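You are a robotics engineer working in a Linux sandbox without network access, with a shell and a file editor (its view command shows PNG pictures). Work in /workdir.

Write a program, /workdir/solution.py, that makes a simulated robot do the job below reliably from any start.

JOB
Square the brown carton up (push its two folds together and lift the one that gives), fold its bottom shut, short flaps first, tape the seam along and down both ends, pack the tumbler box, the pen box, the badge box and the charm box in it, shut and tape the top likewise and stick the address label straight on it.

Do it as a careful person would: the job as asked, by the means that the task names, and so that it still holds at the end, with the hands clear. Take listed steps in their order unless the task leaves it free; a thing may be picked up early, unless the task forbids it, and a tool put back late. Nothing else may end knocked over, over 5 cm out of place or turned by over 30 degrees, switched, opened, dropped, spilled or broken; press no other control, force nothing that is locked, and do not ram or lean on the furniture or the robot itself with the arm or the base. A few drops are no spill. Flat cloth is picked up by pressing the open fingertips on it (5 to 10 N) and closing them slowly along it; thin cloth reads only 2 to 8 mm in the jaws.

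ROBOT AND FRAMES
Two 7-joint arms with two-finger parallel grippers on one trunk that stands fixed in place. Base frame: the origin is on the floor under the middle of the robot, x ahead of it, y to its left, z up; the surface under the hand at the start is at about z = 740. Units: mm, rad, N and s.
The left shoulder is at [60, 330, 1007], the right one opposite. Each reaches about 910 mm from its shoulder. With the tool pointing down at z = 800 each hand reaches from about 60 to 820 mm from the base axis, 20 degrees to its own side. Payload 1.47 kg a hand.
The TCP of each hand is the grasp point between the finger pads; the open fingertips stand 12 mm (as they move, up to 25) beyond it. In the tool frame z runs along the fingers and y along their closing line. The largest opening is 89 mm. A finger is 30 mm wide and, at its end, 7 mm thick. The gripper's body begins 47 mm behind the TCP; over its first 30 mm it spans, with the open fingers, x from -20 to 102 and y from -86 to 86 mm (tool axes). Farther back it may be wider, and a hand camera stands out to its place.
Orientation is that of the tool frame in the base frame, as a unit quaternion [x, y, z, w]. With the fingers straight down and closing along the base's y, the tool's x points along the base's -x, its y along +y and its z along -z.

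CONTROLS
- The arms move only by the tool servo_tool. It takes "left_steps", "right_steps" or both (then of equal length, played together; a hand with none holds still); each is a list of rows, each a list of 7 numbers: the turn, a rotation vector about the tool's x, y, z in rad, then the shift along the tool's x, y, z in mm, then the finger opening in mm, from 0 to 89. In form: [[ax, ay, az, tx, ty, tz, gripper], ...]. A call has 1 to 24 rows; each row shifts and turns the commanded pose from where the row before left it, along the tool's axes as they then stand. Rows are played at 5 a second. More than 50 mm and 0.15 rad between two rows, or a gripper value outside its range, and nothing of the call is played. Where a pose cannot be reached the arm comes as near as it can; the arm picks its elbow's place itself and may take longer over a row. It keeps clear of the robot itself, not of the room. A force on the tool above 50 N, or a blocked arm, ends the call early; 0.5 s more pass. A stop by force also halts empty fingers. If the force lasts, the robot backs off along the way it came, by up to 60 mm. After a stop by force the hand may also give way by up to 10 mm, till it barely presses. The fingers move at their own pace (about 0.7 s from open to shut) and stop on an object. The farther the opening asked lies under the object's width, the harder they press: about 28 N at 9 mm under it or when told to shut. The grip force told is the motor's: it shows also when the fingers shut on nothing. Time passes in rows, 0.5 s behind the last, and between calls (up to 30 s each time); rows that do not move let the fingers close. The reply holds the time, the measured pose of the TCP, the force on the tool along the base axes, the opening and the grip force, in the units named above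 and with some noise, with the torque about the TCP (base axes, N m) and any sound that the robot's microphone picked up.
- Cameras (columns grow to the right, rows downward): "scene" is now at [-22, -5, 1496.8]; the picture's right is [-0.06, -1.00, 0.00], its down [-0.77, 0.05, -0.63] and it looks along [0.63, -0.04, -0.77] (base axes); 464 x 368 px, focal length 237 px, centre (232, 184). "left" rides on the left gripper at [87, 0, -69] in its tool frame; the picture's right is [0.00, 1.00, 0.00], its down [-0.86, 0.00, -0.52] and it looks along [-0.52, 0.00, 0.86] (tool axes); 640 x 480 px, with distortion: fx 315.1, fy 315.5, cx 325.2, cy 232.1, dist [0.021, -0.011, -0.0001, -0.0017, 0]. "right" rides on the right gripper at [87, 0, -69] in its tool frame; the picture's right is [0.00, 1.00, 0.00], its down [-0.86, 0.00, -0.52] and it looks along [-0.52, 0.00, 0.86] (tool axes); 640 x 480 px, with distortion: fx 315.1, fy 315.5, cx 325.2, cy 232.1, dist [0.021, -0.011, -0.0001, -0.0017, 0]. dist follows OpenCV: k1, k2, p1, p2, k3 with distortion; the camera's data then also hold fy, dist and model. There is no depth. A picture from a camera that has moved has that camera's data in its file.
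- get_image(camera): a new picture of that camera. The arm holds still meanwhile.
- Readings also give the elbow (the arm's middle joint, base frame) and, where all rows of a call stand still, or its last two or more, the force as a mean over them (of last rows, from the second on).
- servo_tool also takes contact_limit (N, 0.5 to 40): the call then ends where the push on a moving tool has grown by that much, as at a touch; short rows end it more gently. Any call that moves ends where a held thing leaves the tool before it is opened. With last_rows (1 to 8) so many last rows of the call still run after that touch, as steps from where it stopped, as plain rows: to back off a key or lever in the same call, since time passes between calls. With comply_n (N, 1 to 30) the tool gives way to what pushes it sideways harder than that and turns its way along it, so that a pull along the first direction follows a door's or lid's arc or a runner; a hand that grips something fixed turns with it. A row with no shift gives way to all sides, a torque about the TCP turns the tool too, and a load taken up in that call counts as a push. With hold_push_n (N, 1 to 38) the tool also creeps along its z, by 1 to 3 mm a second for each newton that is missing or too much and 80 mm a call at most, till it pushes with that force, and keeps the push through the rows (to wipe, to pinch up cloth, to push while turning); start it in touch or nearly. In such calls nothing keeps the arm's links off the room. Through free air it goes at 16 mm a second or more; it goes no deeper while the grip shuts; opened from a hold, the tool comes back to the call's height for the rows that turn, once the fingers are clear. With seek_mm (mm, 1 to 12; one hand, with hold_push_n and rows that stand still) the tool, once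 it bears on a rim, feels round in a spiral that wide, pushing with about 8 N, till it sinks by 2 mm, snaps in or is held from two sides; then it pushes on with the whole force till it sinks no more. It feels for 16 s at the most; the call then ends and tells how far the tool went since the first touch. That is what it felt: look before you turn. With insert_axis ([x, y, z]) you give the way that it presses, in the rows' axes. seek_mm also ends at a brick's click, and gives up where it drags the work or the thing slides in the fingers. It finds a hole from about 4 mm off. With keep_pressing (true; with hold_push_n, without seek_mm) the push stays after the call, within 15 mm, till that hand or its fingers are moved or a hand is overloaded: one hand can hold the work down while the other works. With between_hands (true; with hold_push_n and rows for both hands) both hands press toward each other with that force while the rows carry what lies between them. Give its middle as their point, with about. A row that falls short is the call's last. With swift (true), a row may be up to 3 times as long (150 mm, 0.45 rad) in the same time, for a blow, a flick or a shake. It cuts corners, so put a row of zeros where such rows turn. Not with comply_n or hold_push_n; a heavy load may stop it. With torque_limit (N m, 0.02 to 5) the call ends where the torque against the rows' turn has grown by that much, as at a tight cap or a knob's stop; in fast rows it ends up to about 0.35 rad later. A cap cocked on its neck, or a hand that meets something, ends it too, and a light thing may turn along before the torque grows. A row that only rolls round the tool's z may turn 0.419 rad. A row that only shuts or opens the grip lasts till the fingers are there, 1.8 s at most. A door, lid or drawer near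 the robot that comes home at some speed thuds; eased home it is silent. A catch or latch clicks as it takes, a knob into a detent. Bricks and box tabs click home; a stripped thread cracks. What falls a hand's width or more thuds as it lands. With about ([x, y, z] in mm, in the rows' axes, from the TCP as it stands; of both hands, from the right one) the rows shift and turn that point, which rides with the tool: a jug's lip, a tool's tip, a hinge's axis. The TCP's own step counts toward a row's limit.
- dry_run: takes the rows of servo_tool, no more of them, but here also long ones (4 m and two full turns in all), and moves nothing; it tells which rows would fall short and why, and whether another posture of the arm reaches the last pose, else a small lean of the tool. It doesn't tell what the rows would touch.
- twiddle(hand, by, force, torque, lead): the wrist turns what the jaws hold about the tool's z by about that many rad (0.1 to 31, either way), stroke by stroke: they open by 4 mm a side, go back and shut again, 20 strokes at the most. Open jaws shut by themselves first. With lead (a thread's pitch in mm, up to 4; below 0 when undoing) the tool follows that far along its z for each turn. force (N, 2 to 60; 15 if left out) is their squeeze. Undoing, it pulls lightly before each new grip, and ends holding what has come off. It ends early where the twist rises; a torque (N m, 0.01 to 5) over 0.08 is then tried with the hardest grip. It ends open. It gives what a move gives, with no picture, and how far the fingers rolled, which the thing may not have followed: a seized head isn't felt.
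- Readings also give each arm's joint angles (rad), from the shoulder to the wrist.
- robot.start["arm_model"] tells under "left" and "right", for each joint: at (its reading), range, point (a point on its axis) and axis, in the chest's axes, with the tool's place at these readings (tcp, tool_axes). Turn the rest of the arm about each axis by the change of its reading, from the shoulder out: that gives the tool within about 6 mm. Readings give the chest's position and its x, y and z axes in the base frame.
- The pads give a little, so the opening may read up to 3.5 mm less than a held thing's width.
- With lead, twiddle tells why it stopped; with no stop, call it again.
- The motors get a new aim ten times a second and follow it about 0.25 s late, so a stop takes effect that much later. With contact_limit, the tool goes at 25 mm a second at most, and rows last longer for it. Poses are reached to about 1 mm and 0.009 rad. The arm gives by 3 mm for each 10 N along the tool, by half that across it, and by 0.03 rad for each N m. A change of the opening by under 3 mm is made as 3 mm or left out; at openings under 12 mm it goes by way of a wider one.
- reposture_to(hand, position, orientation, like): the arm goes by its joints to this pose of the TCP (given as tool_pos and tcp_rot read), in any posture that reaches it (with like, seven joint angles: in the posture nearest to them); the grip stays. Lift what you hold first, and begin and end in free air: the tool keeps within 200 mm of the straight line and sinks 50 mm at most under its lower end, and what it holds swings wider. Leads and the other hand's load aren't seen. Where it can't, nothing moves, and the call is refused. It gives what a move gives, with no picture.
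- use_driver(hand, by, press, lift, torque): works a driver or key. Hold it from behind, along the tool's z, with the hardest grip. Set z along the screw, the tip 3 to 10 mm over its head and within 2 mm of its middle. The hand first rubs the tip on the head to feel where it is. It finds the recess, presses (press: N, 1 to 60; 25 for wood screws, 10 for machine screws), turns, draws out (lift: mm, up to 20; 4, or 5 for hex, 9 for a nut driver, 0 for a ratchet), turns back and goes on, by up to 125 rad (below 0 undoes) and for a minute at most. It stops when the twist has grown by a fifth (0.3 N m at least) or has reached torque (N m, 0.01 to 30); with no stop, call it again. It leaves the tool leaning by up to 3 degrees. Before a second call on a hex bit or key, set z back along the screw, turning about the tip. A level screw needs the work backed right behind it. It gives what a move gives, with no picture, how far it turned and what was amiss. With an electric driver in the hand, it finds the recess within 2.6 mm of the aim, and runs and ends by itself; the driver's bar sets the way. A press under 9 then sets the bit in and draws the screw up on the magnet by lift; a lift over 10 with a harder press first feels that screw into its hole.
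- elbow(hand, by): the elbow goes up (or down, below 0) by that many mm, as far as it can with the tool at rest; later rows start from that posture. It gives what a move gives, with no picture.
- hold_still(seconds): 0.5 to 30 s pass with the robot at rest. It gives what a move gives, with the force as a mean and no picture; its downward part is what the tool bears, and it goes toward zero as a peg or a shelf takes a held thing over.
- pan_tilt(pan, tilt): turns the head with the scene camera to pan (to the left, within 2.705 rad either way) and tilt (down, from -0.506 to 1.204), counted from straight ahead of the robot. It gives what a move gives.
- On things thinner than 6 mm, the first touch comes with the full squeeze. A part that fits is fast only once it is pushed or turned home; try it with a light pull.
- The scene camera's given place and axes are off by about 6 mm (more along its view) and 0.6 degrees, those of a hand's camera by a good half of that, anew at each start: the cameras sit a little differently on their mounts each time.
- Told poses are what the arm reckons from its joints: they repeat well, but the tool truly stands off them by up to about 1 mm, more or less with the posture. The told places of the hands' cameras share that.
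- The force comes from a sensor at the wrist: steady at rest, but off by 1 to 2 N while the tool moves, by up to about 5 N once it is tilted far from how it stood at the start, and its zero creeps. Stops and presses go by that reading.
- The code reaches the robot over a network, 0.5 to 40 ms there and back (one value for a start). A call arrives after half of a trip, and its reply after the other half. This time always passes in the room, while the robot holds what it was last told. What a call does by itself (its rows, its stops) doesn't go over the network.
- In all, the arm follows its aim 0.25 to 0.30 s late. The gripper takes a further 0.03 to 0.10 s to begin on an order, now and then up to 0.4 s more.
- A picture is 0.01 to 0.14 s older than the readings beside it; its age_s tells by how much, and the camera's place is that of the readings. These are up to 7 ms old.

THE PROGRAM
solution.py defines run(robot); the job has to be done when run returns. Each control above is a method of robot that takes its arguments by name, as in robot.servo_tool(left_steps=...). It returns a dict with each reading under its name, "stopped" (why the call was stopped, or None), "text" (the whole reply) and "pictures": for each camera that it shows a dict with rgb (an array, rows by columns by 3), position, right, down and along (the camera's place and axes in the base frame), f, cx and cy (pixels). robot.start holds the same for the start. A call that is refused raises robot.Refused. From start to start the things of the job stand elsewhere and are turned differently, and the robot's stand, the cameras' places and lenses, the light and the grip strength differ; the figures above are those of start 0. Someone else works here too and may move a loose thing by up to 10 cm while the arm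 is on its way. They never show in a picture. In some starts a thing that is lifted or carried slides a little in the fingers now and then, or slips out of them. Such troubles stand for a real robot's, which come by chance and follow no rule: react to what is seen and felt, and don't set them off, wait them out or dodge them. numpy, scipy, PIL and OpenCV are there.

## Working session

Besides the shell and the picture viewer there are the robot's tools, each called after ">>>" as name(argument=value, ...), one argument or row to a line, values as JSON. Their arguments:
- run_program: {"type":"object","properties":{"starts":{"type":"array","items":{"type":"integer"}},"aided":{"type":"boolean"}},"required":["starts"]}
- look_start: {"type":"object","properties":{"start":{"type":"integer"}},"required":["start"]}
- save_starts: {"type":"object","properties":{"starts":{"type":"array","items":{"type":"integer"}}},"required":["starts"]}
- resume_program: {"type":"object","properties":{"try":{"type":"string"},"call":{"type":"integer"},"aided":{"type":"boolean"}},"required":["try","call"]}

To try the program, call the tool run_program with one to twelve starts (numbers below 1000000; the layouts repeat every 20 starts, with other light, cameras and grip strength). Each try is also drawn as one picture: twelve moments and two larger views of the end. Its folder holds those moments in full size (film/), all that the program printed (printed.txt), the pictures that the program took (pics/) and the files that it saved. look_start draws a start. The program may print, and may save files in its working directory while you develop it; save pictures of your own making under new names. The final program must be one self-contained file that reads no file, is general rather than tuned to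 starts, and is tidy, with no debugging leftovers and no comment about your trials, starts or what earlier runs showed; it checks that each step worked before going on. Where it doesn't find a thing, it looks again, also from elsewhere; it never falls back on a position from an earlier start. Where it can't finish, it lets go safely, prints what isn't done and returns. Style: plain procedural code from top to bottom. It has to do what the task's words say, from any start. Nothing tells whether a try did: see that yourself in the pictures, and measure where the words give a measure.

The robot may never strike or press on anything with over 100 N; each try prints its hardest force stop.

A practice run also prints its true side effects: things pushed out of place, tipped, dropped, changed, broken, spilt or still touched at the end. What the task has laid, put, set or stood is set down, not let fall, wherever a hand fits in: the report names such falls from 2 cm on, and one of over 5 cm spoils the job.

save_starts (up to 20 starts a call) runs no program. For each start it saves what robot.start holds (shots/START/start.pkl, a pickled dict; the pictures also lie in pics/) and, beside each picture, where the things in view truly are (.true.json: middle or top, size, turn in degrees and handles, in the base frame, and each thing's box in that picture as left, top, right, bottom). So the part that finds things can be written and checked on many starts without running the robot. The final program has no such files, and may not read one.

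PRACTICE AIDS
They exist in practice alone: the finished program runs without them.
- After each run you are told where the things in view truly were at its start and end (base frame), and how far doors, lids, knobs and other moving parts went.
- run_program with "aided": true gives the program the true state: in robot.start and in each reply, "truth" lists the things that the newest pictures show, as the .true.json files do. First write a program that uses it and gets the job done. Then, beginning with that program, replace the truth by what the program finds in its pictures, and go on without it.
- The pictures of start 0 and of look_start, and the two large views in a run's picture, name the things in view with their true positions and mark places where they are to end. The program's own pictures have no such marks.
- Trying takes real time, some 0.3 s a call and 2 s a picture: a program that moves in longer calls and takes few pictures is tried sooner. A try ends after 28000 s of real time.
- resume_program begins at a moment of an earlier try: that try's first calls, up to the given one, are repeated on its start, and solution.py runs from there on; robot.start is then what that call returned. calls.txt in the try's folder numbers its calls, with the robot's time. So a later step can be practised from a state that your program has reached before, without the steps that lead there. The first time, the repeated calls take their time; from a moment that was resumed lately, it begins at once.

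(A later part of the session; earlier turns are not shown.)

```bash
cd /workdir; ls; wc -l src/*.py; cat src/p1_motion.py
```

```text
__pycache__
dev
pics
runs
shots
solution.py
src
start0
tmp
   81 src/d0_debug.py
  439 src/p1_motion.py
  143 src/p2_vision.py
  146 src/p3_find.py
  251 src/p4_boxes.py
  319 src/p5_carton.py
  267 src/p6_tape.py
   80 src/p7_label.py
   38 src/p8_run.py
   32 src/t1.py
   24 src/undefined.py
 1820 total
"""Makes up the order carton, packs it, tapes it and labels it.

Units are mm, N, s and degrees (joints in rad). A pose is (place of the TCP, tool axes, finger opening).
A step that cannot be finished raises RuntimeError with the reason.
"""
import itertools

import cv2
import numpy as np
from scipy.spatial.transform import Rotation

X, Y, Z = np.eye(3)
HANDS = ('left', 'right')
SIDE = {'left': 1, 'right': -1}
TABLE = 740
EASY_POSTURE = np.array([0.6, -0.3, -0.4, 2.0, -0.2, 1.3, 0.0])
PARTS = {'gun': [((-88, -16), (135, 24, 48)), ((35, 10), (100, 100, 60)), ((110, -35), (100, 50, 60))],
         'label block': [((0, 0), (58, 96, 90)), ((0, 0), (117, 78, 92)), ((0, 0), (76, 116, 12))]}

state = {}      # the robot, its last readings and what each hand was last told
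things = {}     # name -> upright block on the table: place 'at', heading 'turn' and 'size'


# ---------------------------------------------------------------- geometry

def sin(angle):
    return np.sin(np.radians(angle))


def cos(angle):
    return np.cos(np.radians(angle))


def unit(vector):
    return np.asarray(vector, float) / np.linalg.norm(vector)


def heading(angle):
    return np.array([cos(angle), sin(angle), 0.0])


def bearing(vector):
    return np.degrees(np.arctan2(vector[1], vector[0]))


def wrap(angle, period=360):
    return (angle + period / 2) % period - period / 2


def spin(axis, angle):
    return Rotation.from_rotvec(unit(axis) * np.radians(angle)).as_matrix()


def frame(along, camera_side):
    """Tool axes with the fingers along one direction and the camera toward another."""
    z = unit(along)
    x = unit(camera_side - z * (camera_side @ z))
    return np.column_stack([x, np.cross(z, x), z])


def point(place, height):
    return np.array([place[0], place[1], height], float)


def block(place, turn, size):
    return {'at': point(place, TABLE), 'turn': turn, 'size': np.array(size, float)}


def finger_length(opening):
    """How far the fingertips stand beyond the TCP."""
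    return np.interp(opening, [0, 30, 45, 60, 75, 89], [25, 24.3, 23, 21, 17.5, 12])


def tips_at(place, axes, opening):
    return place - finger_length(opening) * axes[:, 2], axes, opening


def tips_on(place, normal, axes, opening):
    """The pose in which the fingertips, their middle over a place, just touch a face with that normal."""
    stand_off = 15 * abs(normal @ axes[:, 0]) + (7 + opening / 2) * abs(normal @ axes[:, 1])
    return tips_at(place + stand_off * normal, axes, opening)


def shifted(pose, by):
    return (pose[0] + by, *pose[1:])


def opened(pose, opening):
    return pose[0], pose[1], opening


def between(start, goal, count):
    turn = Rotation.from_matrix(start[1].T @ goal[1]).as_rotvec()
    return [(start[0] + (goal[0] - start[0]) * k / count,
             start[1] @ Rotation.from_rotvec(turn * k / count).as_matrix(), goal[2]) for k in range(1, count + 1)]


def apart(one, other):
    """Distance and angle between two poses."""
    return np.linalg.norm(one[0] - other[0]), np.degrees(Rotation.from_matrix(one[1].T @ other[1]).magnitude())


def rows_needed(start, goal, step, twist):
    distance, angle = apart(start, goal)
    return int(max(distance / step, angle / twist)) + 1


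def filled_in(path):
    poses = [path[0]]
    for start, goal in zip(path, path[1:]):
        poses += between(start, goal, rows_needed(start, goal, 40, 8))
    return poses


# ---------------------------------------------------------------- room to move

def hand_points(opening, load=()):
    """Points on the skin of the hand and of what it carries, in tool axes."""
    tip, half = finger_length(opening), opening / 2
    parts = [((-15, 15), (half, half + 8), (tip - 22, tip)), ((-15, 15), (half, half + 16), (tip - 42, tip - 22)),
             ((-15, 15), (0, half + 42), (-47, -33)), ((-30, 30), (0, 52), (-150, -47)),
             ((30, 105), (0, 16), (-95, -62)), ((-58, -30), (0, 25), (-115, -80)), ((-40, 40), (0, 40), (-285, -150))]
    points = []
    for part in parts:
        ticks = [np.linspace(low, high, int((high - low) / 28) + 2) for low, high in part]
        points.append(np.stack(np.meshgrid(*ticks), -1).reshape(-1, 3))
    points = np.vstack(points)
    return np.vstack([points, points * [1, -1, 1], np.reshape(load, (-1, 3))])


def gaps(points, blocks):
    """The distance of each point from the nearest block, below 0 inside."""
    nearest = np.full(points.shape[:-1], 999.0)
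    for thing in blocks:
        along, offset = heading(thing['turn']), points - thing['at']
        outside = np.stack([abs(offset @ along) - thing['size'][0] / 2,
                            abs(offset @ np.cross(Z, along)) - thing['size'][1] / 2, offset[..., 2] - thing['size'][2]])
        nearest = np.minimum(nearest, np.linalg.norm(np.maximum(outside, 0), axis=0) + np.minimum(outside.max(0), 0))
    return nearest


def parts_of(name, thing):
    return [block(thing['at'] + spin(Z, thing['turn']) @ point(middle, 0), thing['turn'], size)
            for middle, size in PARTS.get(name, [((0, 0), thing['size'])])]


def others(*names):
    return state['fixtures'] + [part for name, thing in things.items() if name not in names for part in parts_of(name, thing)]


def swept(poses, load=()):
    return np.vstack([place + hand_points(opening, load) @ axes.T for place, axes, opening in poses])


def points_of(thing):
    """Points all through a block."""
    ticks = [np.linspace(-side / 2, side / 2, int(side / 25) + 2) for side in thing['size']]
    local = np.stack(np.meshgrid(*ticks), -1).reshape(-1, 3) + thing['size'][2] / 2 * Z
    return thing['at'] + local @ spin(Z, thing['turn']).T


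def clearance(poses, blocks, load=()):
    return gaps(swept(poses, load), blocks).min()


# ---------------------------------------------------------------- the arms' joints

def arm_chain(hand, postures):
    """Tool place, tool axes, joint places and joint axes for each row of joint angles."""
    model = state['model'][hand]
    axes, origin = np.tile(np.eye(3), (len(postures), 1, 1)), np.tile(state['chest'], (len(postures), 1))
    places, directions = [], []
    for axis, place, angle in zip(model['axis'], model['point'], (postures - model['at']).T[:, :, None, None]):
        places.append(axes @ place + origin)
        directions.append(axes @ axis)
        skew = np.cross(np.eye(3), unit(axis))
        axes = axes @ (np.eye(3) + np.sin(angle) * skew + (1 - np.cos(angle)) * (skew @ skew))
        origin = places[-1] - axes @ place
    return axes @ model['tcp'] + origin, axes @ model['tool_axes'].T, np.stack(places, 1), np.stack(directions, 1)


def solve_arm(hand, pose, postures, rounds):
    """Draws each posture to the pose by the least change; gives the postures, their misses and joint places."""
    limits = state['model'][hand]['range']
    for _ in range(rounds):
        place, axes, joints, directions = arm_chain(hand, postures)
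        error = np.c_[(pose[0] - place) / 300, np.cross(axes, pose[1], axisa=1, axisb=0).sum(1) / 2]
        jacobian = np.concatenate([np.cross(directions, place[:, None] - joints) / 300, directions], 2)
        normal = jacobian.transpose(0, 2, 1) @ jacobian + 1e-3 * np.eye(6)
        change = (jacobian @ np.linalg.solve(normal, error[..., None]))[..., 0]
        change *= np.minimum(1, 0.4 / (1e-9 + abs(change).max(1)))[:, None]
        postures = np.clip(postures + change, *limits.T)
    place, axes, joints, _ = arm_chain(hand, postures)
    return postures, np.linalg.norm(pose[0] - place, axis=1) + 100 * np.linalg.norm(axes - pose[1], axis=(1, 2)), joints


def ease(hand, postures, path):
    """How well the arm follows a path from each posture: about its least margin to a joint limit, in rad."""
    low, high = state['model'][hand]['range'].T
    score = np.full(len(postures), 0.5)
    for pose in filled_in(path):
        after, miss, joints = solve_arm(hand, pose, postures, 3)
        forearm = np.linspace(joints[:, 3], joints[:, 5], 5)
        score = np.min([score, np.minimum(after - low, high - after).min(1) - np.maximum(0, miss - 2) / 10,
                        0.9 - abs(after - postures).max(1), (joints[:, 3, 2] - 880) / 300,
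                        (gaps(forearm, others()).min(0) - 50) / 100], axis=0)
        postures = after
    return score


def postures_for(hand, path, count=120):
    """Postures at the start of a path, each with its ease."""
    seeds = np.random.default_rng(0).uniform(-1, 1, (count, 7)) * [1.2, 0.8, 1.2, 0.6, 2.8, 1.5, 2.8]
    postures, miss, _ = solve_arm(hand, path[0], EASY_POSTURE + seeds, 30)
    postures = postures[miss < 2]
    return postures, ease(hand, postures, path) if len(postures) else np.zeros(0)


def reachable(hand, path, margin=0.15):
    if any(stretch(hand, pose) > 730 for pose in path):
        return False
    return max(postures_for(hand, path, 60)[1], default=0) > margin


def shoulder(hand):
    return state['chest'] + state['model'][hand]['point'][0]


def stretch(hand, pose):
    """The distance of the wrist from the shoulder."""
    return np.linalg.norm(pose[0] - 247 * pose[1][:, 2] - shoulder(hand))


# ---------------------------------------------------------------- readings and moves

def note(reply):
    state['readings'].update(reply)
    return reply


def reading(hand, name):
    return np.array(state['readings'][hand + '_' + name], float)


def measured(hand):
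    return reading(hand, 'tool_pos'), Rotation.from_quat(reading(hand, 'tcp_rot')).as_matrix(), state['aim'][hand][2]


def aim(hand):
    return state['aim'][hand]


def force(hand):
    return reading(hand, 'contact_force')


def wait(seconds):
    note(state['robot'].hold_still(seconds=seconds))


def begin(robot):
    state.update(robot=robot, readings=dict(robot.start), chest=np.array(robot.start['chest position'], float),
                 aim={hand: (None, None, 89) for hand in HANDS}, load={hand: () for hand in HANDS}, sounds=[], fixtures=[],
                 camera_error={hand: np.zeros(3) for hand in HANDS},
                 white={camera: white_of(shot) for camera, shot in robot.start['pictures'].items()})
    things.clear()
    state['model'] = {hand: {key: np.array(value, float) for key, value in robot.start['arm_model'][hand].items()}
                      for hand in HANDS}
    state['aim'] = {hand: measured(hand) for hand in HANDS}


def rows_of(poses):
    return [np.r_[Rotation.from_matrix(a[1].T @ b[1]).as_rotvec(), a[1].T @ (b[0] - a[0]), b[2]].tolist()
            for a, b in zip(poses, poses[1:])]


def can_follow(hand, path):
    """Asks the robot whether the arm, as it stands, gets along a path without meeting a limit or the robot's body."""
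    return 'fall short' not in state['robot'].dry_run(**{hand + '_steps': rows_of([aim(hand), *path])})['text']


def move(paths, step=40, twist=7.5, **limits):
    """Takes one hand or both through their lists of poses. Gives why it was stopped, or None."""
    poses = {hand: [aim(hand)] for hand in paths}
    for goals in zip(*paths.values()):
        count = max(rows_needed(poses[hand][-1], goal, step, twist) for hand, goal in zip(paths, goals))
        for hand, goal in zip(paths, goals):
            poses[hand] += between(poses[hand][-1], goal, count)
    for first in range(0, min(map(len, poses.values())) - 1, 24):
        rows = {}
        for hand in paths:
            part = poses[hand][first:first + 25]
            rows[hand + '_steps'] = rows_of(part)
            state['aim'][hand] = part[-1]
        reply = note(state['robot'].servo_tool(**rows, **limits))
        state['sounds'].append(reply['text'].partition('heard')[2])
        if reply['stopped']:
            state['aim'] = {hand: measured(hand) for hand in HANDS}
            return reply['stopped']
        for hand in paths:
            distance, angle = apart(aim(hand), measured(hand))
            if max(distance, 2 * angle) > 10 + 3 * np.linalg.norm(force(hand)):
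                state['aim'][hand] = measured(hand)
                return 'the %s arm fell short' % hand
    return None


def go(hand, *path, **options):
    return move({hand: path}, **options)


def insist(stopped):
    if stopped:
        raise RuntimeError('a move was stopped: ' + stopped)


def both(pose_of, *stages, **options):
    """Moves both hands through the same stages; pose_of(hand, *stage) is a hand's pose at a stage."""
    return move({hand: [pose_of(hand, *stage) for stage in stages] for hand in HANDS}, **options)


def bear_down(hand, pose, newtons):
    """Presses down at a pose with that force; gives how far above the pose the hand stays."""
    depth = 0
    for _ in range(7):
        go(hand, shifted(pose, -depth * Z), step=8)
        missing = newtons - force(hand)[2]
        if abs(missing) < 2:
            break
        depth += np.clip(0.6 * missing, -7, 7)
    return measured(hand)[0][2] - pose[0][2]


def back_off(hand, *path):
    """A move away from a touch; the first call may end where the touch ends."""
    if go(hand, path[0], step=15):
        go(hand, path[0], step=15)
    return go(hand, *path)


def set_jaws(hand, opening):
    if go(hand, opened(aim(hand), opening)):
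        go(hand, opened(aim(hand), opening))


def raised(hand, pose, height):
    """The pose lifted to a height, and drawn toward the shoulder as far as the arm's length demands."""
    pose = shifted(pose, max(0, height - pose[0][2]) * Z)
    for _ in range(40):
        if stretch(hand, pose) > 670:
            pose = shifted(pose, 10 * unit(point(shoulder(hand) - pose[0] + 247 * pose[1][:, 2], 0)))
    return pose


def way_over(hand, start, goal):
    """The lowest way from one pose to another that keeps the hand and its load off everything."""
    load = state['load'][hand]
    room = min(25, clearance([start, goal], others(), load) - 2)
    way = [start, goal]
    for height in range(880, 1240, 50):
        if clearance(filled_in(way), others(), load) >= room:
            break
        way = [start, raised(hand, start, height), opened(raised(hand, goal, height), goal[2]), goal]
    return way


def swing_room(hand, posture):
    """The hand's least clearance while the joints turn evenly to a posture."""
    places, axes, _, _ = arm_chain(hand, np.linspace(reading(hand, 'joint angles'), posture, 16))
    return clearance([(place, axis, 89) for place, axis in zip(places, axes)], others(), state['load'][hand])


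def swing_to(hand, path, tried):
    """Turns the arm by its joints to the start of a path, into a posture not yet tried that can follow the rest."""
    room = min(35, swing_room(hand, reading(hand, 'joint angles')) - 3)
    postures, scores = postures_for(hand, path)
    costs = (0.03 * abs(postures - reading(hand, 'joint angles')).sum(1) + 0.05 * abs(postures - EASY_POSTURE)[:, :4].sum(1)
             - scores)
    refused = []
    for posture in [postures[index] for index in np.argsort(costs) if scores[index] > 0.05]:
        if any(abs(posture - other).max() < 0.5 for other in tried + refused) or swing_room(hand, posture) < room:
            continue
        try:
            note(state['robot'].reposture_to(hand=hand, position=path[0][0].tolist(), like=posture.tolist(),
                                             orientation=Rotation.from_matrix(path[0][1]).as_quat().tolist()))
        except state['robot'].Refused:
            refused.append(posture)
            continue
        tried.append(posture)
        state['aim'][hand] = measured(hand)
        return True
    return False


def change_posture(hand, path, tried):
    """High above the table, swings the arm into a posture from which it can follow the path, and goes to its start."""
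    reach_of_load = np.linalg.norm(np.reshape(state['load'][hand], (-1, 3)), axis=1).max(initial=0)
    height = TABLE + 100 + max(170, things['carton']['size'][2] if 'carton' in things else 0, reach_of_load)
    if aim(hand)[0][2] < height - 30:
        go(hand, raised(hand, aim(hand), height))
    home = (np.array([380, 400 * SIDE[hand], height]), *path[0][1:])
    places = [home, path[0]] if reach_of_load else [path[0], home]
    for toward in (0, 90, -90):
        for entry in [raised(hand, pose, height + more) for more in (0, 150) for pose in places]:
            way = way_over(hand, entry, path[0])
            if swing_to(hand, way + path[1:], tried):
                return go(hand, *way)
        swing_to(hand, [(home[0] + 130 * Z, frame(X - Z, heading(toward)), 89)], [])
    return 'the %s arm has no posture for its next move' % hand


def travel(hand, *path):
    """Brings the hand through free air to the first pose of a path, in a posture that can follow the rest.

    Gives why it was stopped, or None.
    """
    path, stopped = list(path), 'short'
    way = way_over(hand, aim(hand), path[0])
    here = reading(hand, 'joint angles')[None]
    if ease(hand, here, way + path[1:])[0] > 0.12:
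        stopped = go(hand, *way[1:])
        if not stopped and ease(hand, reading(hand, 'joint angles')[None], path)[0] < 0.08:
            stopped = 'short'
    tried = []
    for _ in range(2):
        if stopped and 'short' in stopped:
            stopped = change_posture(hand, path, tried)
    return stopped


def bring_both(pose_of, *stages):
    for hand in HANDS:
        insist(travel(hand, *[pose_of(hand, *stage) for stage in stages]))


def park(hand):
    """Takes the hand to its own side, out of the other's way and out of the head camera's view."""
    place = np.array([330, 520 * SIDE[hand] - 60, 1020.0])
    travel(hand, (place, frame(-Z + 0.4 * X, heading(-60 * SIDE[hand])), aim(hand)[2]))
```

```bash
cd /workdir; cat src/p6_tape.py
```

```text
# ---------------------------------------------------------------- taping

GUN_TILT = 18       # between the fingers and the normal of the gun's side
ROLLER = 11         # its radius
PUSH = 10           # on the roller
TARE_ANGLES = (15, 60, 100, 143)


def gun_pose(roller, ahead, up):
    """The hand on the gun's handle, from the roller's place, the way that the gun points, and the side of its roll."""
    side, (slide, droop) = np.cross(ahead, up), state['gun slip']
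    tilt = GUN_TILT + droop
    return roller - (187 + slide) * ahead + 33.5 * up + side, frame(ahead * sin(tilt) - side * cos(tilt), ahead), 0


def hub_in_hand():
    """Distance and direction of the roll's hub from the grip, in the plane in which the gun can slip between the pads."""
    view, (place, axes, _) = picture('right'), measured('right')
    plane = axes @ spin(Y, -GUN_TILT) @ spin(X, 90)
    view.update(place=(view['place'] - place) @ plane, matrix=view['matrix'] @ plane)
    hub = np.array([[35 * cos(angle), 0, 29 + 35 * sin(angle)] for angle in range(0, 360, 10)])
    evidence = cv2.GaussianBlur(2 * coloured(view, 'gun').astype(np.float32) - 1, (0, 0), 2)
    _, at, _ = fit(view, evidence, [(hub, 1)], np.array([79, -25.5, 0]), 0, first=8, last=0.25)
    return np.array([np.linalg.norm(at), bearing(at)])


def resting_gun_pose(gun):
    ahead, up = heading(gun['turn']), heading(gun['turn'] + 90)
    return gun_pose(gun['at'] + 141.5 * ahead - 50.5 * up + 31.5 * Z, ahead, up)


def carrying_pose():
    """The gun still on its side, high up to the right of the carton."""
    return gun_pose(np.array([640, -600, 1020]), X, Y)


def taping_pose(along, height, angle):
    """The roller at a place over the seam, with the gun at an angle to the seam."""
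    seam = heading(things['carton']['turn'])
    return gun_pose(in_carton(along, 0, height), -seam * cos(angle) - Z * sin(angle), Z * cos(angle) - seam * sin(angle))


def hovering_pose(top, angle):
    """The gun well above the right end of the carton, turned about the grip."""
    return taping_pose(-170 - 190 * cos(angle + 10), top + 260 - 190 * sin(angle + 10), angle)


def taping_stages(top):
    """The roller's way up the right end, along the seam and down the left end: place, height, gun angle, face's slope.

    The gun points into each face, since a push across it would pry the jaws open.
    """
    end = LENGTH / 2 + ROLLER
    return ([(-end, top - depth, 143, 180) for depth in (48, 34, 20, 8)]
            + [(along, top + ROLLER, np.interp(along, [-120, 0, 120], [108, 88, 50]), 90) for along in range(-120, 121, 24)]
            + [(end, top - depth, 12, 0) for depth in (6, 20, 34, 48)])


def approach_path(top):
    along, height, angle, _ = taping_stages(top)[0]
    return [hovering_pose(top, angle), taping_pose(along - 30, top + 30, angle), taping_pose(along - 30, height, angle)]


def leaving_path(top, along, height, angle):
    """Off the face that the roller is on, and up."""
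    away = np.sign(along) * (height < top)
    return [taping_pose(along + 18 * away, height + 15 * (not away), angle), taping_pose(along + 25 * away, top + 90, angle)]


def stroke_path(top):
    stages = [stage[:3] for stage in taping_stages(top)]
    return approach_path(top) + [taping_pose(*stage) for stage in stages] + leaving_path(top, *stages[-1])


def take_gun():
    """Grips the gun by its handle and lifts it."""
    state['gun slip'] = 0, 0
    for _ in range(4):
        find('gun')
        rest = resting_gun_pose(things['gun'])
        ready = opened(over(rest), 56)
        insist(travel('right', ready, rest, raised('right', rest, 1000), carrying_pose()))
        found = spot(picture('right'), 'gun')
        if not found or np.linalg.norm(found['at'] - things['gun']['at']) > 20:
            continue
        if not (go('right', opened(over(rest, 40), 56), step=25) or go('right', opened(rest, 56), contact_limit=8)):
            set_jaws('right', 0)
            state['hub'] = hub_in_hand()
            state.setdefault('gun home', things['gun'])
            if holds('right', 23) and not go('right', shifted(rest, 50 * Z), step=8) and holds('right', 23):
                body = np.vstack([points_of(part) for part in parts_of('gun', things.pop('gun'))])
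                state['load']['right'] = (body - rest[0]) @ rest[1]
                return
        set_jaws('right', 56)
        back_off('right', ready)
    raise RuntimeError('the tape gun could not be picked up')


def lay_gun_down():
    """Lays the gun where it was taken from, if it is still in the hand."""
    state['gun slip'] = 0, 0
    rest = resting_gun_pose(state['gun home'])
    if holds('right', 23):
        above = [raised('right', rest, 1000), shifted(rest, 60 * Z)]
        stopped = travel('right', *above, rest, over(rest)) or go('right', above[1], step=30)
        insist(holds('right', 23) and stopped)
    if holds('right', 23):
        lower('right', rest)
    release('right', 56)
    things['gun'] = state['gun home']
    back_off('right', raised('right', over(aim('right')), 900))


def keep_gun_at_home():
    """Looks whether the gun lies where it belongs, and brings it there if it slipped from the hand."""
    for _ in range(3):
        find('gun')
        gun, home = things['gun'], state['gun home']
        if np.linalg.norm(gun['at'] - home['at']) < 25 and abs(wrap(gun['turn'] - home['turn'])) < 15:
            return state.pop('gun home')
        take_gun()
        lay_gun_down()
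    raise RuntimeError('the tape gun could not be put back')


def holding_pose(top):
    return tips_on(in_carton(75, 66, top), Z, pitched(heading(things['carton']['turn'] - 40), 35), 0)


def bridge_flaps(top):
    """The left fingertips press both long flaps shut, one on each side of the seam."""
    seam = heading(things['carton']['turn'])
    path = [tips_on(in_carton(70, 0, top + height), Z, pitched(seam, pitch), 76)
            for height, pitch in ((85, 60), (0, 60), (-5, 48), (-8, 35))]
    insist(travel('left', *path, holding_pose(top), shifted(holding_pose(top), 120 * Z)))
    insist(go('left', *path[1:], step=7, twist=4))
    if bear_down('left', shifted(path[-1], 8 * Z), 23) > 7:
        raise RuntimeError('the flaps do not lie flat')


def hold_beside_seam(top):
    """The left fingertips leave the seam to the gun and hold the carton down by its far flap."""
    pose = holding_pose(top)
    back_off('left', shifted(aim('left'), 35 * Z))
    insist(go('left', opened(shifted(pose, 35 * Z), 76), shifted(pose, 25 * Z)))
    bear_down('left', pose, 22)


def push_on(normal, angle):
    return force('right') @ normal - np.interp(angle, TARE_ANGLES, state['tares'] @ normal)


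def roll(stages, extra):
    """Rolls along one face with an even push. Gives the depth, beyond the arm's give, that this took."""
    seam = heading(things['carton']['turn'])
    for along, height, angle, slope in stages:
        normal = seam * cos(slope) + Z * sin(slope)
        give = 0.7 + 1.1 * sin(angle + 10 - slope) ** 2       # mm per N
        state['roller at'] = along, height, angle
        for _ in range(5):
            insist(go('right', shifted(taping_pose(along, height, angle), -(PUSH * give + extra) * normal), step=6, twist=3))
            missing = PUSH - push_on(normal, angle)
            if reading('right', 'width') > 23.5:
                missing = min(missing, 0)
            extra = np.clip(extra + 0.7 * missing * give, -10, 20)
            if missing < 1.5:
                break
    return extra


def round_corner(along, height, angle):
    """Carries the last push on toward an edge, so that the roller goes over it by itself."""
    pressed = aim('right')[0] - taping_pose(*state['roller at'])[0]
    state['roller at'] = along, height, angle
    insist(go('right', shifted(taping_pose(along, height, angle), pressed), step=4, twist=3))


def measure_slip():
    state['gun slip'] = hub_in_hand() - state['hub']


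def poise_gun(top):
    """Brings the gun over the right end, in a posture in which the arm can make the whole stroke."""
    insist(go('right', raised('right', aim('right'), 1000), carrying_pose(), step=30))
    measure_slip()
    insist(travel('right', *[hovering_pose(top, angle) for angle in TARE_ANGLES], *stroke_path(top)))
    tares = []
    for angle in TARE_ANGLES:       # the force's zero changes with the hand's tilt
        insist(go('right', hovering_pose(top, angle)))
        wait(0.5)
        tares.append(force('right'))
    state['tares'] = np.array(tares)
    tried = []
    for _ in range(5):
        measure_slip()
        if can_follow('right', stroke_path(top)):
            return
        insist(change_posture('right', stroke_path(top), tried))
    measure_slip()


def run_tape(top):
    stages = taping_stages(top)
    insist(go('right', *approach_path(top), step=25))
    roll(stages[:4], -8)
    for height in range(2, 30, 5):
        round_corner(stages[0][0], top + height, 135)
        if push_on(-heading(things['carton']['turn']), 135) < 4:
            break
    extra = roll(stages[4:10], 1)
    hold_beside_seam(top)
    roll(stages[10:-4], extra)
    round_corner(LENGTH / 2 + 6, top + ROLLER, 32)
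    roll(stages[-4:], 3)


def lift_gun(top):
    """Draws the gun off the carton, which cuts the tape."""
    if 'roller at' in state:
        along, height, angle = state.pop('roller at')
        if back_off('right', *leaving_path(top, along, height, angle)):
            go('right', shifted(aim('right'), 120 * Z))
        go('right', taping_pose(along / 3, top + 110, (angle + 60) / 2), hovering_pose(top, 60))


def tape_share(view, places):
    """The share of these places in line with the seam at which the tape stands out from the card beside it."""
    across = heading(things['carton']['turn'] - 90)
    points = np.array([[place + offset * across for offset in (-12, -6, 6, 12, -56, -46, 46, 56)] for place in places])
    saturation, value = (np.median(sample(view, view[key], points).reshape(-1, 2, 4), axis=2) for key in ('saturation', 'value'))
    return np.mean((saturation[:, 0] > saturation[:, 1] + 0.08) | (value[:, 0] > 1.25 * value[:, 1]))


def is_taped(top):
    """Looks at the seam and at both ends."""
    size = (LENGTH, WIDTH, top - TABLE)
    state['carton forms'] = [(size, [(cuboid(size), 1), (cuboid((LENGTH - 20, 56, 0), foot=size[2]), 0)])]
    if tape_share(find_carton(), [in_carton(along, 0, top) for along in range(-110, 111, 10)]) < 0.7:
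        things['carton']['size'][2] += 60
        return False
    for hand, aside in (('right', 85), ('left', -40)):
        tail = [in_carton(SIDE[hand] * LENGTH / 2, 0, top - depth) for depth in range(12, 41, 4)]
        if tape_share(look(hand, tail[-1], 260, 45, aside), tail) < 0.7:
            return False
    return True


def tape_seam(top):
    for _ in range(3):
        make_way('left', (in_carton(0, 0, top),))
        bridge_flaps(top)
        things['carton']['size'][2] = top - TABLE
        take_gun()
        try:
            poise_gun(top)
            run_tape(top)
        except RuntimeError as trouble:
            print('A stroke of tape was broken off: %s.' % trouble)
        lift_gun(top)
        lay_gun_down()
        back_off('left', shifted(aim('left'), 100 * Z))
        keep_gun_at_home()
        if is_taped(top):
            return
    raise RuntimeError('the tape does not run along the seam and down both ends')
```

```bash
cd /workdir; cat src/p2_vision.py src/p3_find.py
```

```text
# ---------------------------------------------------------------- pictures

# Hue, hue tolerance and least and most saturation, after white balance.
COLOURS = {'carton': (32, 9, 0.27, 0.57), 'tape': (30, 9, 0.6, 0.9), 'gun': (217, 14, 0.3, 1),
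           'tumbler box': (179, 14, 0.3, 1), 'pen box': (334, 20, 0.16, 0.7), 'badge box': (50, 8, 0.42, 1),
           'charm box': (267, 18, 0.2, 1)}
CAMERA_AT = np.array([87, 0, -69])


def white_of(shot):
    """The colour of the table and the arms, the brightest large things in a picture."""
    pixels = shot['rgb'].reshape(-1, 3).astype(float)
    weakest = pixels.min(1)
    low, high = np.percentile(weakest, [75, 95])
    return np.median(pixels[(weakest >= low) & (weakest <= high)], 0)


def picture(camera):
    shot = state['robot'].get_image(camera=camera)['pictures'][camera]
    lens = np.array([[shot['f'], 0, shot['cx']], [0, shot.get('fy', shot['f']), shot['cy']], [0, 0, 1]])
    rgb = cv2.undistort(shot['rgb'], lens, np.array(shot.get('dist', np.zeros(5)), float))
    rgb = cv2.GaussianBlur((rgb / state['white'][camera]).astype(np.float32), (0, 0), 0.7)
    hue, saturation, value = cv2.split(cv2.cvtColor(rgb, cv2.COLOR_RGB2HSV))
    error = measured(camera)[1] @ state['camera_error'][camera] if camera in HANDS else 0
    return {'place': np.array(shot['position'], float) - error, 'hue': hue, 'saturation': saturation, 'value': value,
            'matrix': lens @ np.array([shot['right'], shot['down'], shot['along']], float)}


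def project(view, points):
    image = (np.asarray(points, float) - view['place']) @ view['matrix'].T
    return image[..., :2] / np.maximum(image[..., 2:], 20)


def back_project(view, pixel, height):
    ray = np.linalg.solve(view['matrix'], [*pixel, 1])
    return view['place'] + ray * (height - view['place'][2]) / ray[2]


def sample(view, image, points):
    """The values of an image where these points show in it; 0 outside."""
    pixels = project(view, points).astype(np.float32).reshape(-1, np.shape(points)[-2], 2)
    return cv2.remap(image.astype(np.float32), pixels, None, cv2.INTER_LINEAR).reshape(np.shape(points)[:-1])


def coloured(view, name):
    hue, tolerance, least, most = COLOURS[name]
    return ((abs(wrap(view['hue'] - hue)) < tolerance) & (view['saturation'] > least) & (view['saturation'] < most)
            & (view['value'] > 0.14))


def plain(view):
    return (view['saturation'] < 0.13) & (view['value'] > 0.42)


def evidence_of(view, name):
    """1 where a pixel has the thing's colour, -1 where it shows the background, 0 where it tells nothing."""
    lettering = np.ones((view['value'].shape[1] // 100 | 1,) * 2, np.uint8)
    if name == 'label block':
        dark = (view['value'] < 0.42) & (view['saturation'] < 0.35)
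        member = cv2.morphologyEx(dark.astype(np.uint8), cv2.MORPH_OPEN, lettering) > 0
        for hand in HANDS:
            skin = swept([measured(hand)])
            skin = skin[(skin - view['place']) @ view['matrix'][2] > 40]
            member &= silhouette(view, [(skin, 1)], 0, 0) == 0 if len(skin) else True
        background = view['value'] > 0.42
    elif name == 'label':
        member, background = plain(view), coloured(view, 'carton') | coloured(view, 'tape')
    else:
        member = cv2.morphologyEx(coloured(view, name).astype(np.uint8), cv2.MORPH_CLOSE, lettering) > 0
        background = plain(view) | coloured(view, 'carton')
    return member.astype(np.float32) - (background & ~member)


def cuboid(size, middle=(0, 0), foot=0):
    return np.array([[middle[0] + i * size[0] / 2, middle[1] + j * size[1] / 2, foot + k * size[2]]
                     for i in (-1, 1) for j in (-1, 1) for k in (0, 1)])


def silhouette(view, shape, at, turn):
    """A shape is a list of convex parts, each (corners, shade); shade 0 hides what was drawn before."""
    canvas = np.zeros(view['value'].shape, np.uint8)
    axes = np.array([heading(turn), heading(turn + 90), Z])
    for corners, shade in shape:
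        pixels = np.clip(project(view, at + corners @ axes), -3000, 3000)
        cv2.fillConvexPoly(canvas, cv2.convexHull((16 * pixels).round().astype(np.int32)), shade, shift=4)
    return canvas


def fit(view, evidence, shape, at, turn, first=16, last=0.5):
    """Slides and turns a shape till it covers the most evidence; gives that sum, the place and the heading."""
    lever = np.linalg.norm(np.vstack([corners for corners, _ in shape])[:, :2], axis=1).max()
    moves = [(i, j, k) for i in (0, -1, 1) for j in (0, -1, 1) for k in (0, -1, 1)]
    step = first
    while True:
        tries = [(at + step * (i * heading(turn) + j * heading(turn + 90)), turn + np.degrees(k * step / lever))
                 for i, j, k in moves]
        masks = [silhouette(view, shape, *placing) for placing in tries]
        sums = [cv2.mean(evidence, mask)[0] * cv2.countNonZero(mask) for mask in masks]
        best = int(np.argmax(sums))
        at, turn = tries[best]
        if best == 0 and step <= last:
            return sums[0], at, turn
        step /= 1 if best else 2


def match(view, name, shapes, at, turns):
    """The best fit among shapes and headings near a place. Its 'seen' is the share of it that shows as it should."""
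    evidence = evidence_of(view, name)
    soft = cv2.GaussianBlur(evidence, (0, 0), evidence.shape[1] / 450)
    rough = [(*fit(view, soft, shape, at, turn, last=4), index) for index, shape in enumerate(shapes) for turn in turns]
    _, at, turn, index = max(rough, key=lambda result: result[0])
    total, at, turn = fit(view, soft, shapes[index], at, turn, first=4)
    inside = evidence[silhouette(view, shapes[index], at, turn) > 0]
    pixels = project(view, at + shapes[index][0][0] @ [heading(turn), heading(turn + 90), Z])
    whole = ((pixels > -8) & (pixels < np.array(evidence.shape[::-1]) + 8)).all()
    return {'at': at, 'turn': turn, 'shape': index, 'sum': total, 'whole': whole, 'seen': inside.mean() if inside.size else 0}


def blobs(view, name, height):
    """Where patches of a thing's colour lie on the work table, the largest first."""
    _, _, stats, middles = cv2.connectedComponentsWithStats((evidence_of(view, name) > 0).astype(np.uint8))
    order = [i for i in 1 + np.argsort(-stats[1:, cv2.CC_STAT_AREA]) if stats[i, cv2.CC_STAT_AREA] >= 8]
    places = [point(back_project(view, middles[i], TABLE + height), TABLE) for i in order]
    return [place for place in places if on_table(place)]


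def on_table(place, margin=0):
    near, left = state['table']
    return near + margin < place[0] < near + 680 - margin and left - 1250 + margin < place[1] < left - margin


def find_table(view):
    """The x of the work table's near edge and the y of its left edge."""
    xs, ys = np.arange(120, 800, 4.0), np.arange(-300, 700, 4.0)
    grid = np.stack([*np.meshgrid(xs, ys, indexing='ij'), np.full((len(xs), len(ys)), TABLE)], -1)
    top = cv2.morphologyEx((sample(view, plain(view), grid) > 0.5).astype(np.uint8), cv2.MORPH_OPEN, np.ones((3, 3)))
    _, labels, stats, _ = cv2.connectedComponentsWithStats(top)
    top = labels == 1 + np.argmax(stats[1:, cv2.CC_STAT_AREA])
    near = np.percentile([xs[column.argmax()] for column in top[:, (ys > -150) & (ys < 280)].T if column.any()], 30)
    left = np.median([ys[::-1][row.argmax()] for row in top[(xs > near + 20) & (xs < near + 300), ::-1] if row.any()])
    return near, left


# ---------------------------------------------------------------- finding things

BOXES = {'tumbler box': (160, 56, 56), 'pen box': (155, 32, 24), 'badge box': (56, 56, 30), 'charm box': (70, 48, 24)}
FLAT = (410, 272, 13)
LENGTH, WIDTH = 247, 177
LABEL = (114, 76)


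def solid(size):
    return size, [(cuboid(size), 1)]


def forms_of(name):
    """The ways in which a thing can show, each a size and a shape."""
    if name == 'carton':
        return state['carton forms']
    if name == 'gun':
        hub = np.array([np.array([33.5, 12, 57]) + 36 * heading(angle) for angle in range(0, 360, 15)])
        return [((310, 126, 60), [(cuboid((123, 19, 31), (-87, -13), 16), 1), (hub, 1)])]
    if name == 'label block':
        return [((117, 104, 92), [(cuboid((58, 96, 89)), 1), (cuboid((76, 116, 12)), 1), (cuboid((117, 78, 0), foot=90), 0)])]
    a, b, c = BOXES[name]
    return [solid(size) for size in dict.fromkeys([(a, b, c), (a, c, b), (b, c, a)])]


def spot(view, name):
    """The best match of a thing in a picture as a block, or None."""
    sizes, shapes = zip(*forms_of(name))
    turns = range(0, 360 if name == 'gun' else 180, 45)
    places = blobs(view, name, sizes[0][2] / 2)[:3 if name in ('gun', 'label block') else 1]
    matches = [match(view, name, shapes, place, turns) for place in places]
    matches = [found for found in matches if found['seen'] > 0.15 and on_table(found['at'])]
    if not matches:
        return None
    best = max(matches, key=lambda found: found['sum'] * found['seen'])
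    return dict(block(best['at'], best['turn'], sizes[best['shape']]), form=best['shape'],
                clear=best['whole'] and best['seen'] > 0.7)


def viewpoint(target, distance, side, tilt):
    """The pose from which the hand's camera sees a target, a little above its picture's middle."""
    axes = frame(heading(side) * sin(tilt + 24) - Z * cos(tilt + 24), heading(side))
    return target - distance * (heading(side) * sin(tilt) - Z * cos(tilt)) - axes @ CAMERA_AT, axes, 89


def look(hand, target, distance, tilt=0, aside=0):
    """A picture from as straight above as the arm and the things around allow."""
    side = bearing(target - shoulder(hand)) + aside
    poses = [viewpoint(target, distance + more, side, steeper) for more in (0, 80) for steeper in range(tilt, 60, 5)]
    for pose in poses:
        if 300 < stretch(hand, pose) < 680 and clearance([pose], others()) > 30:
            make_way(hand, pose)
            travel(hand, pose)
            break
    return picture(hand)


def make_way(hand, *poses):
    """Parks the other hand if it is near these poses and not at work."""
    other = HANDS[hand == 'left']
    forearm = np.linspace(aim(other)[0], reading(other, 'elbow'), 6)
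    near = min(np.linalg.norm(forearm - pose[0], axis=1).min() for pose in poses) < 400
    if near and np.linalg.norm(force(other)) < 5:
        park(other)


def nearer_hand(place):
    return 'left' if place[1] > -60 else 'right'


def search_places():
    near, left = state['table']
    return [np.array([near + x, left - y, TABLE]) for y in (230, 600, 970) for x in (400, 150)]


def find(name):
    """Looks where a thing was last, then where the head camera shows it, then all over the table."""
    height = forms_of(name)[0][0][2]
    distance, tilt = {'carton': (400 if height < 50 else 310, 0), 'label block': (280, 25)}.get(name, (330, 0))
    for target in [things[name]['at']] * (name in things) + [None] + search_places():
        if target is None:
            found = spot(picture('scene'), name)
            if not found:
                continue
            target = found['at']
        for aside in (0, 0, 50, -50):
            view = look(nearer_hand(target), point(target, TABLE + height), distance, tilt, aside)
            found = spot(view, name)
            if not found:
                break
            things[name] = found
            if found['clear'] and np.linalg.norm(found['at'] - target) < 60:
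                return view
            target = found['at']
    raise RuntimeError('the %s was not found' % name)


def find_flat_carton():
    """Its heading points to the fold that lies 170 mm from the slot in the upper layer."""
    state['carton forms'] = [solid(FLAT)]
    view = find('carton')
    carton = things['carton']
    along, across = heading(carton['turn']), heading(carton['turn'] + 90)
    lines = np.array([[carton['at'] + 12 * Z + a * along + b * across for b in np.r_[-128:-58:4, 58:128:4]]
                      for a in np.r_[-47:-22, 23:48]])
    light = sample(view, view['value'], lines).mean(1).reshape(2, -1)
    darkness = 1 - light.min(1) / np.median(light, axis=1)
    carton['turn'] = 90 + wrap(carton['turn'] + 180 * (darkness[0] > darkness[1]) - 90)


def true_up_camera():
    """Two looks at the carton from opposite sides tell how far the right camera sits off its given place."""
    carton, places = things['carton'], []
    for aside in (90, -90):
        found = spot(look('right', carton['at'] + carton['size'][2] * Z, 300, 0, aside), 'carton')
        places += [found['at']] if found and found['clear'] else []
    if len(places) == 2 and np.linalg.norm(places[1] - places[0]) < 25:
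        state['camera_error']['right'] += measured('right')[1].T @ (places[1] - places[0]) / 2
        carton['at'] = np.mean(places, axis=0)


def survey():
    """Finds the table and all that stands on it."""
    for hand in HANDS:
        park(hand)
    view = picture('scene')
    near, left = state['table'] = find_table(view)
    state['fixtures'] = [block((near + 660 + step / 2, left - 620), 0, (400 - step, 460, 45 + 1.4 * step))
                         for step in range(0, 170, 32)]       # the poster that leans at the back
    state['carton forms'] = [solid(FLAT)]
    for name in ('carton', 'gun', 'label block', *BOXES):
        found = spot(view, name)
        if found:
            things[name] = found
    find('gun')
    find_flat_carton()
    find('label block')
    view = look('left', np.array([near + 290, left - 280, TABLE]), 430)
    for name in BOXES:
        found = spot(view, name)
        if found and found['clear']:
            things[name] = found
        else:
            find(name)
```

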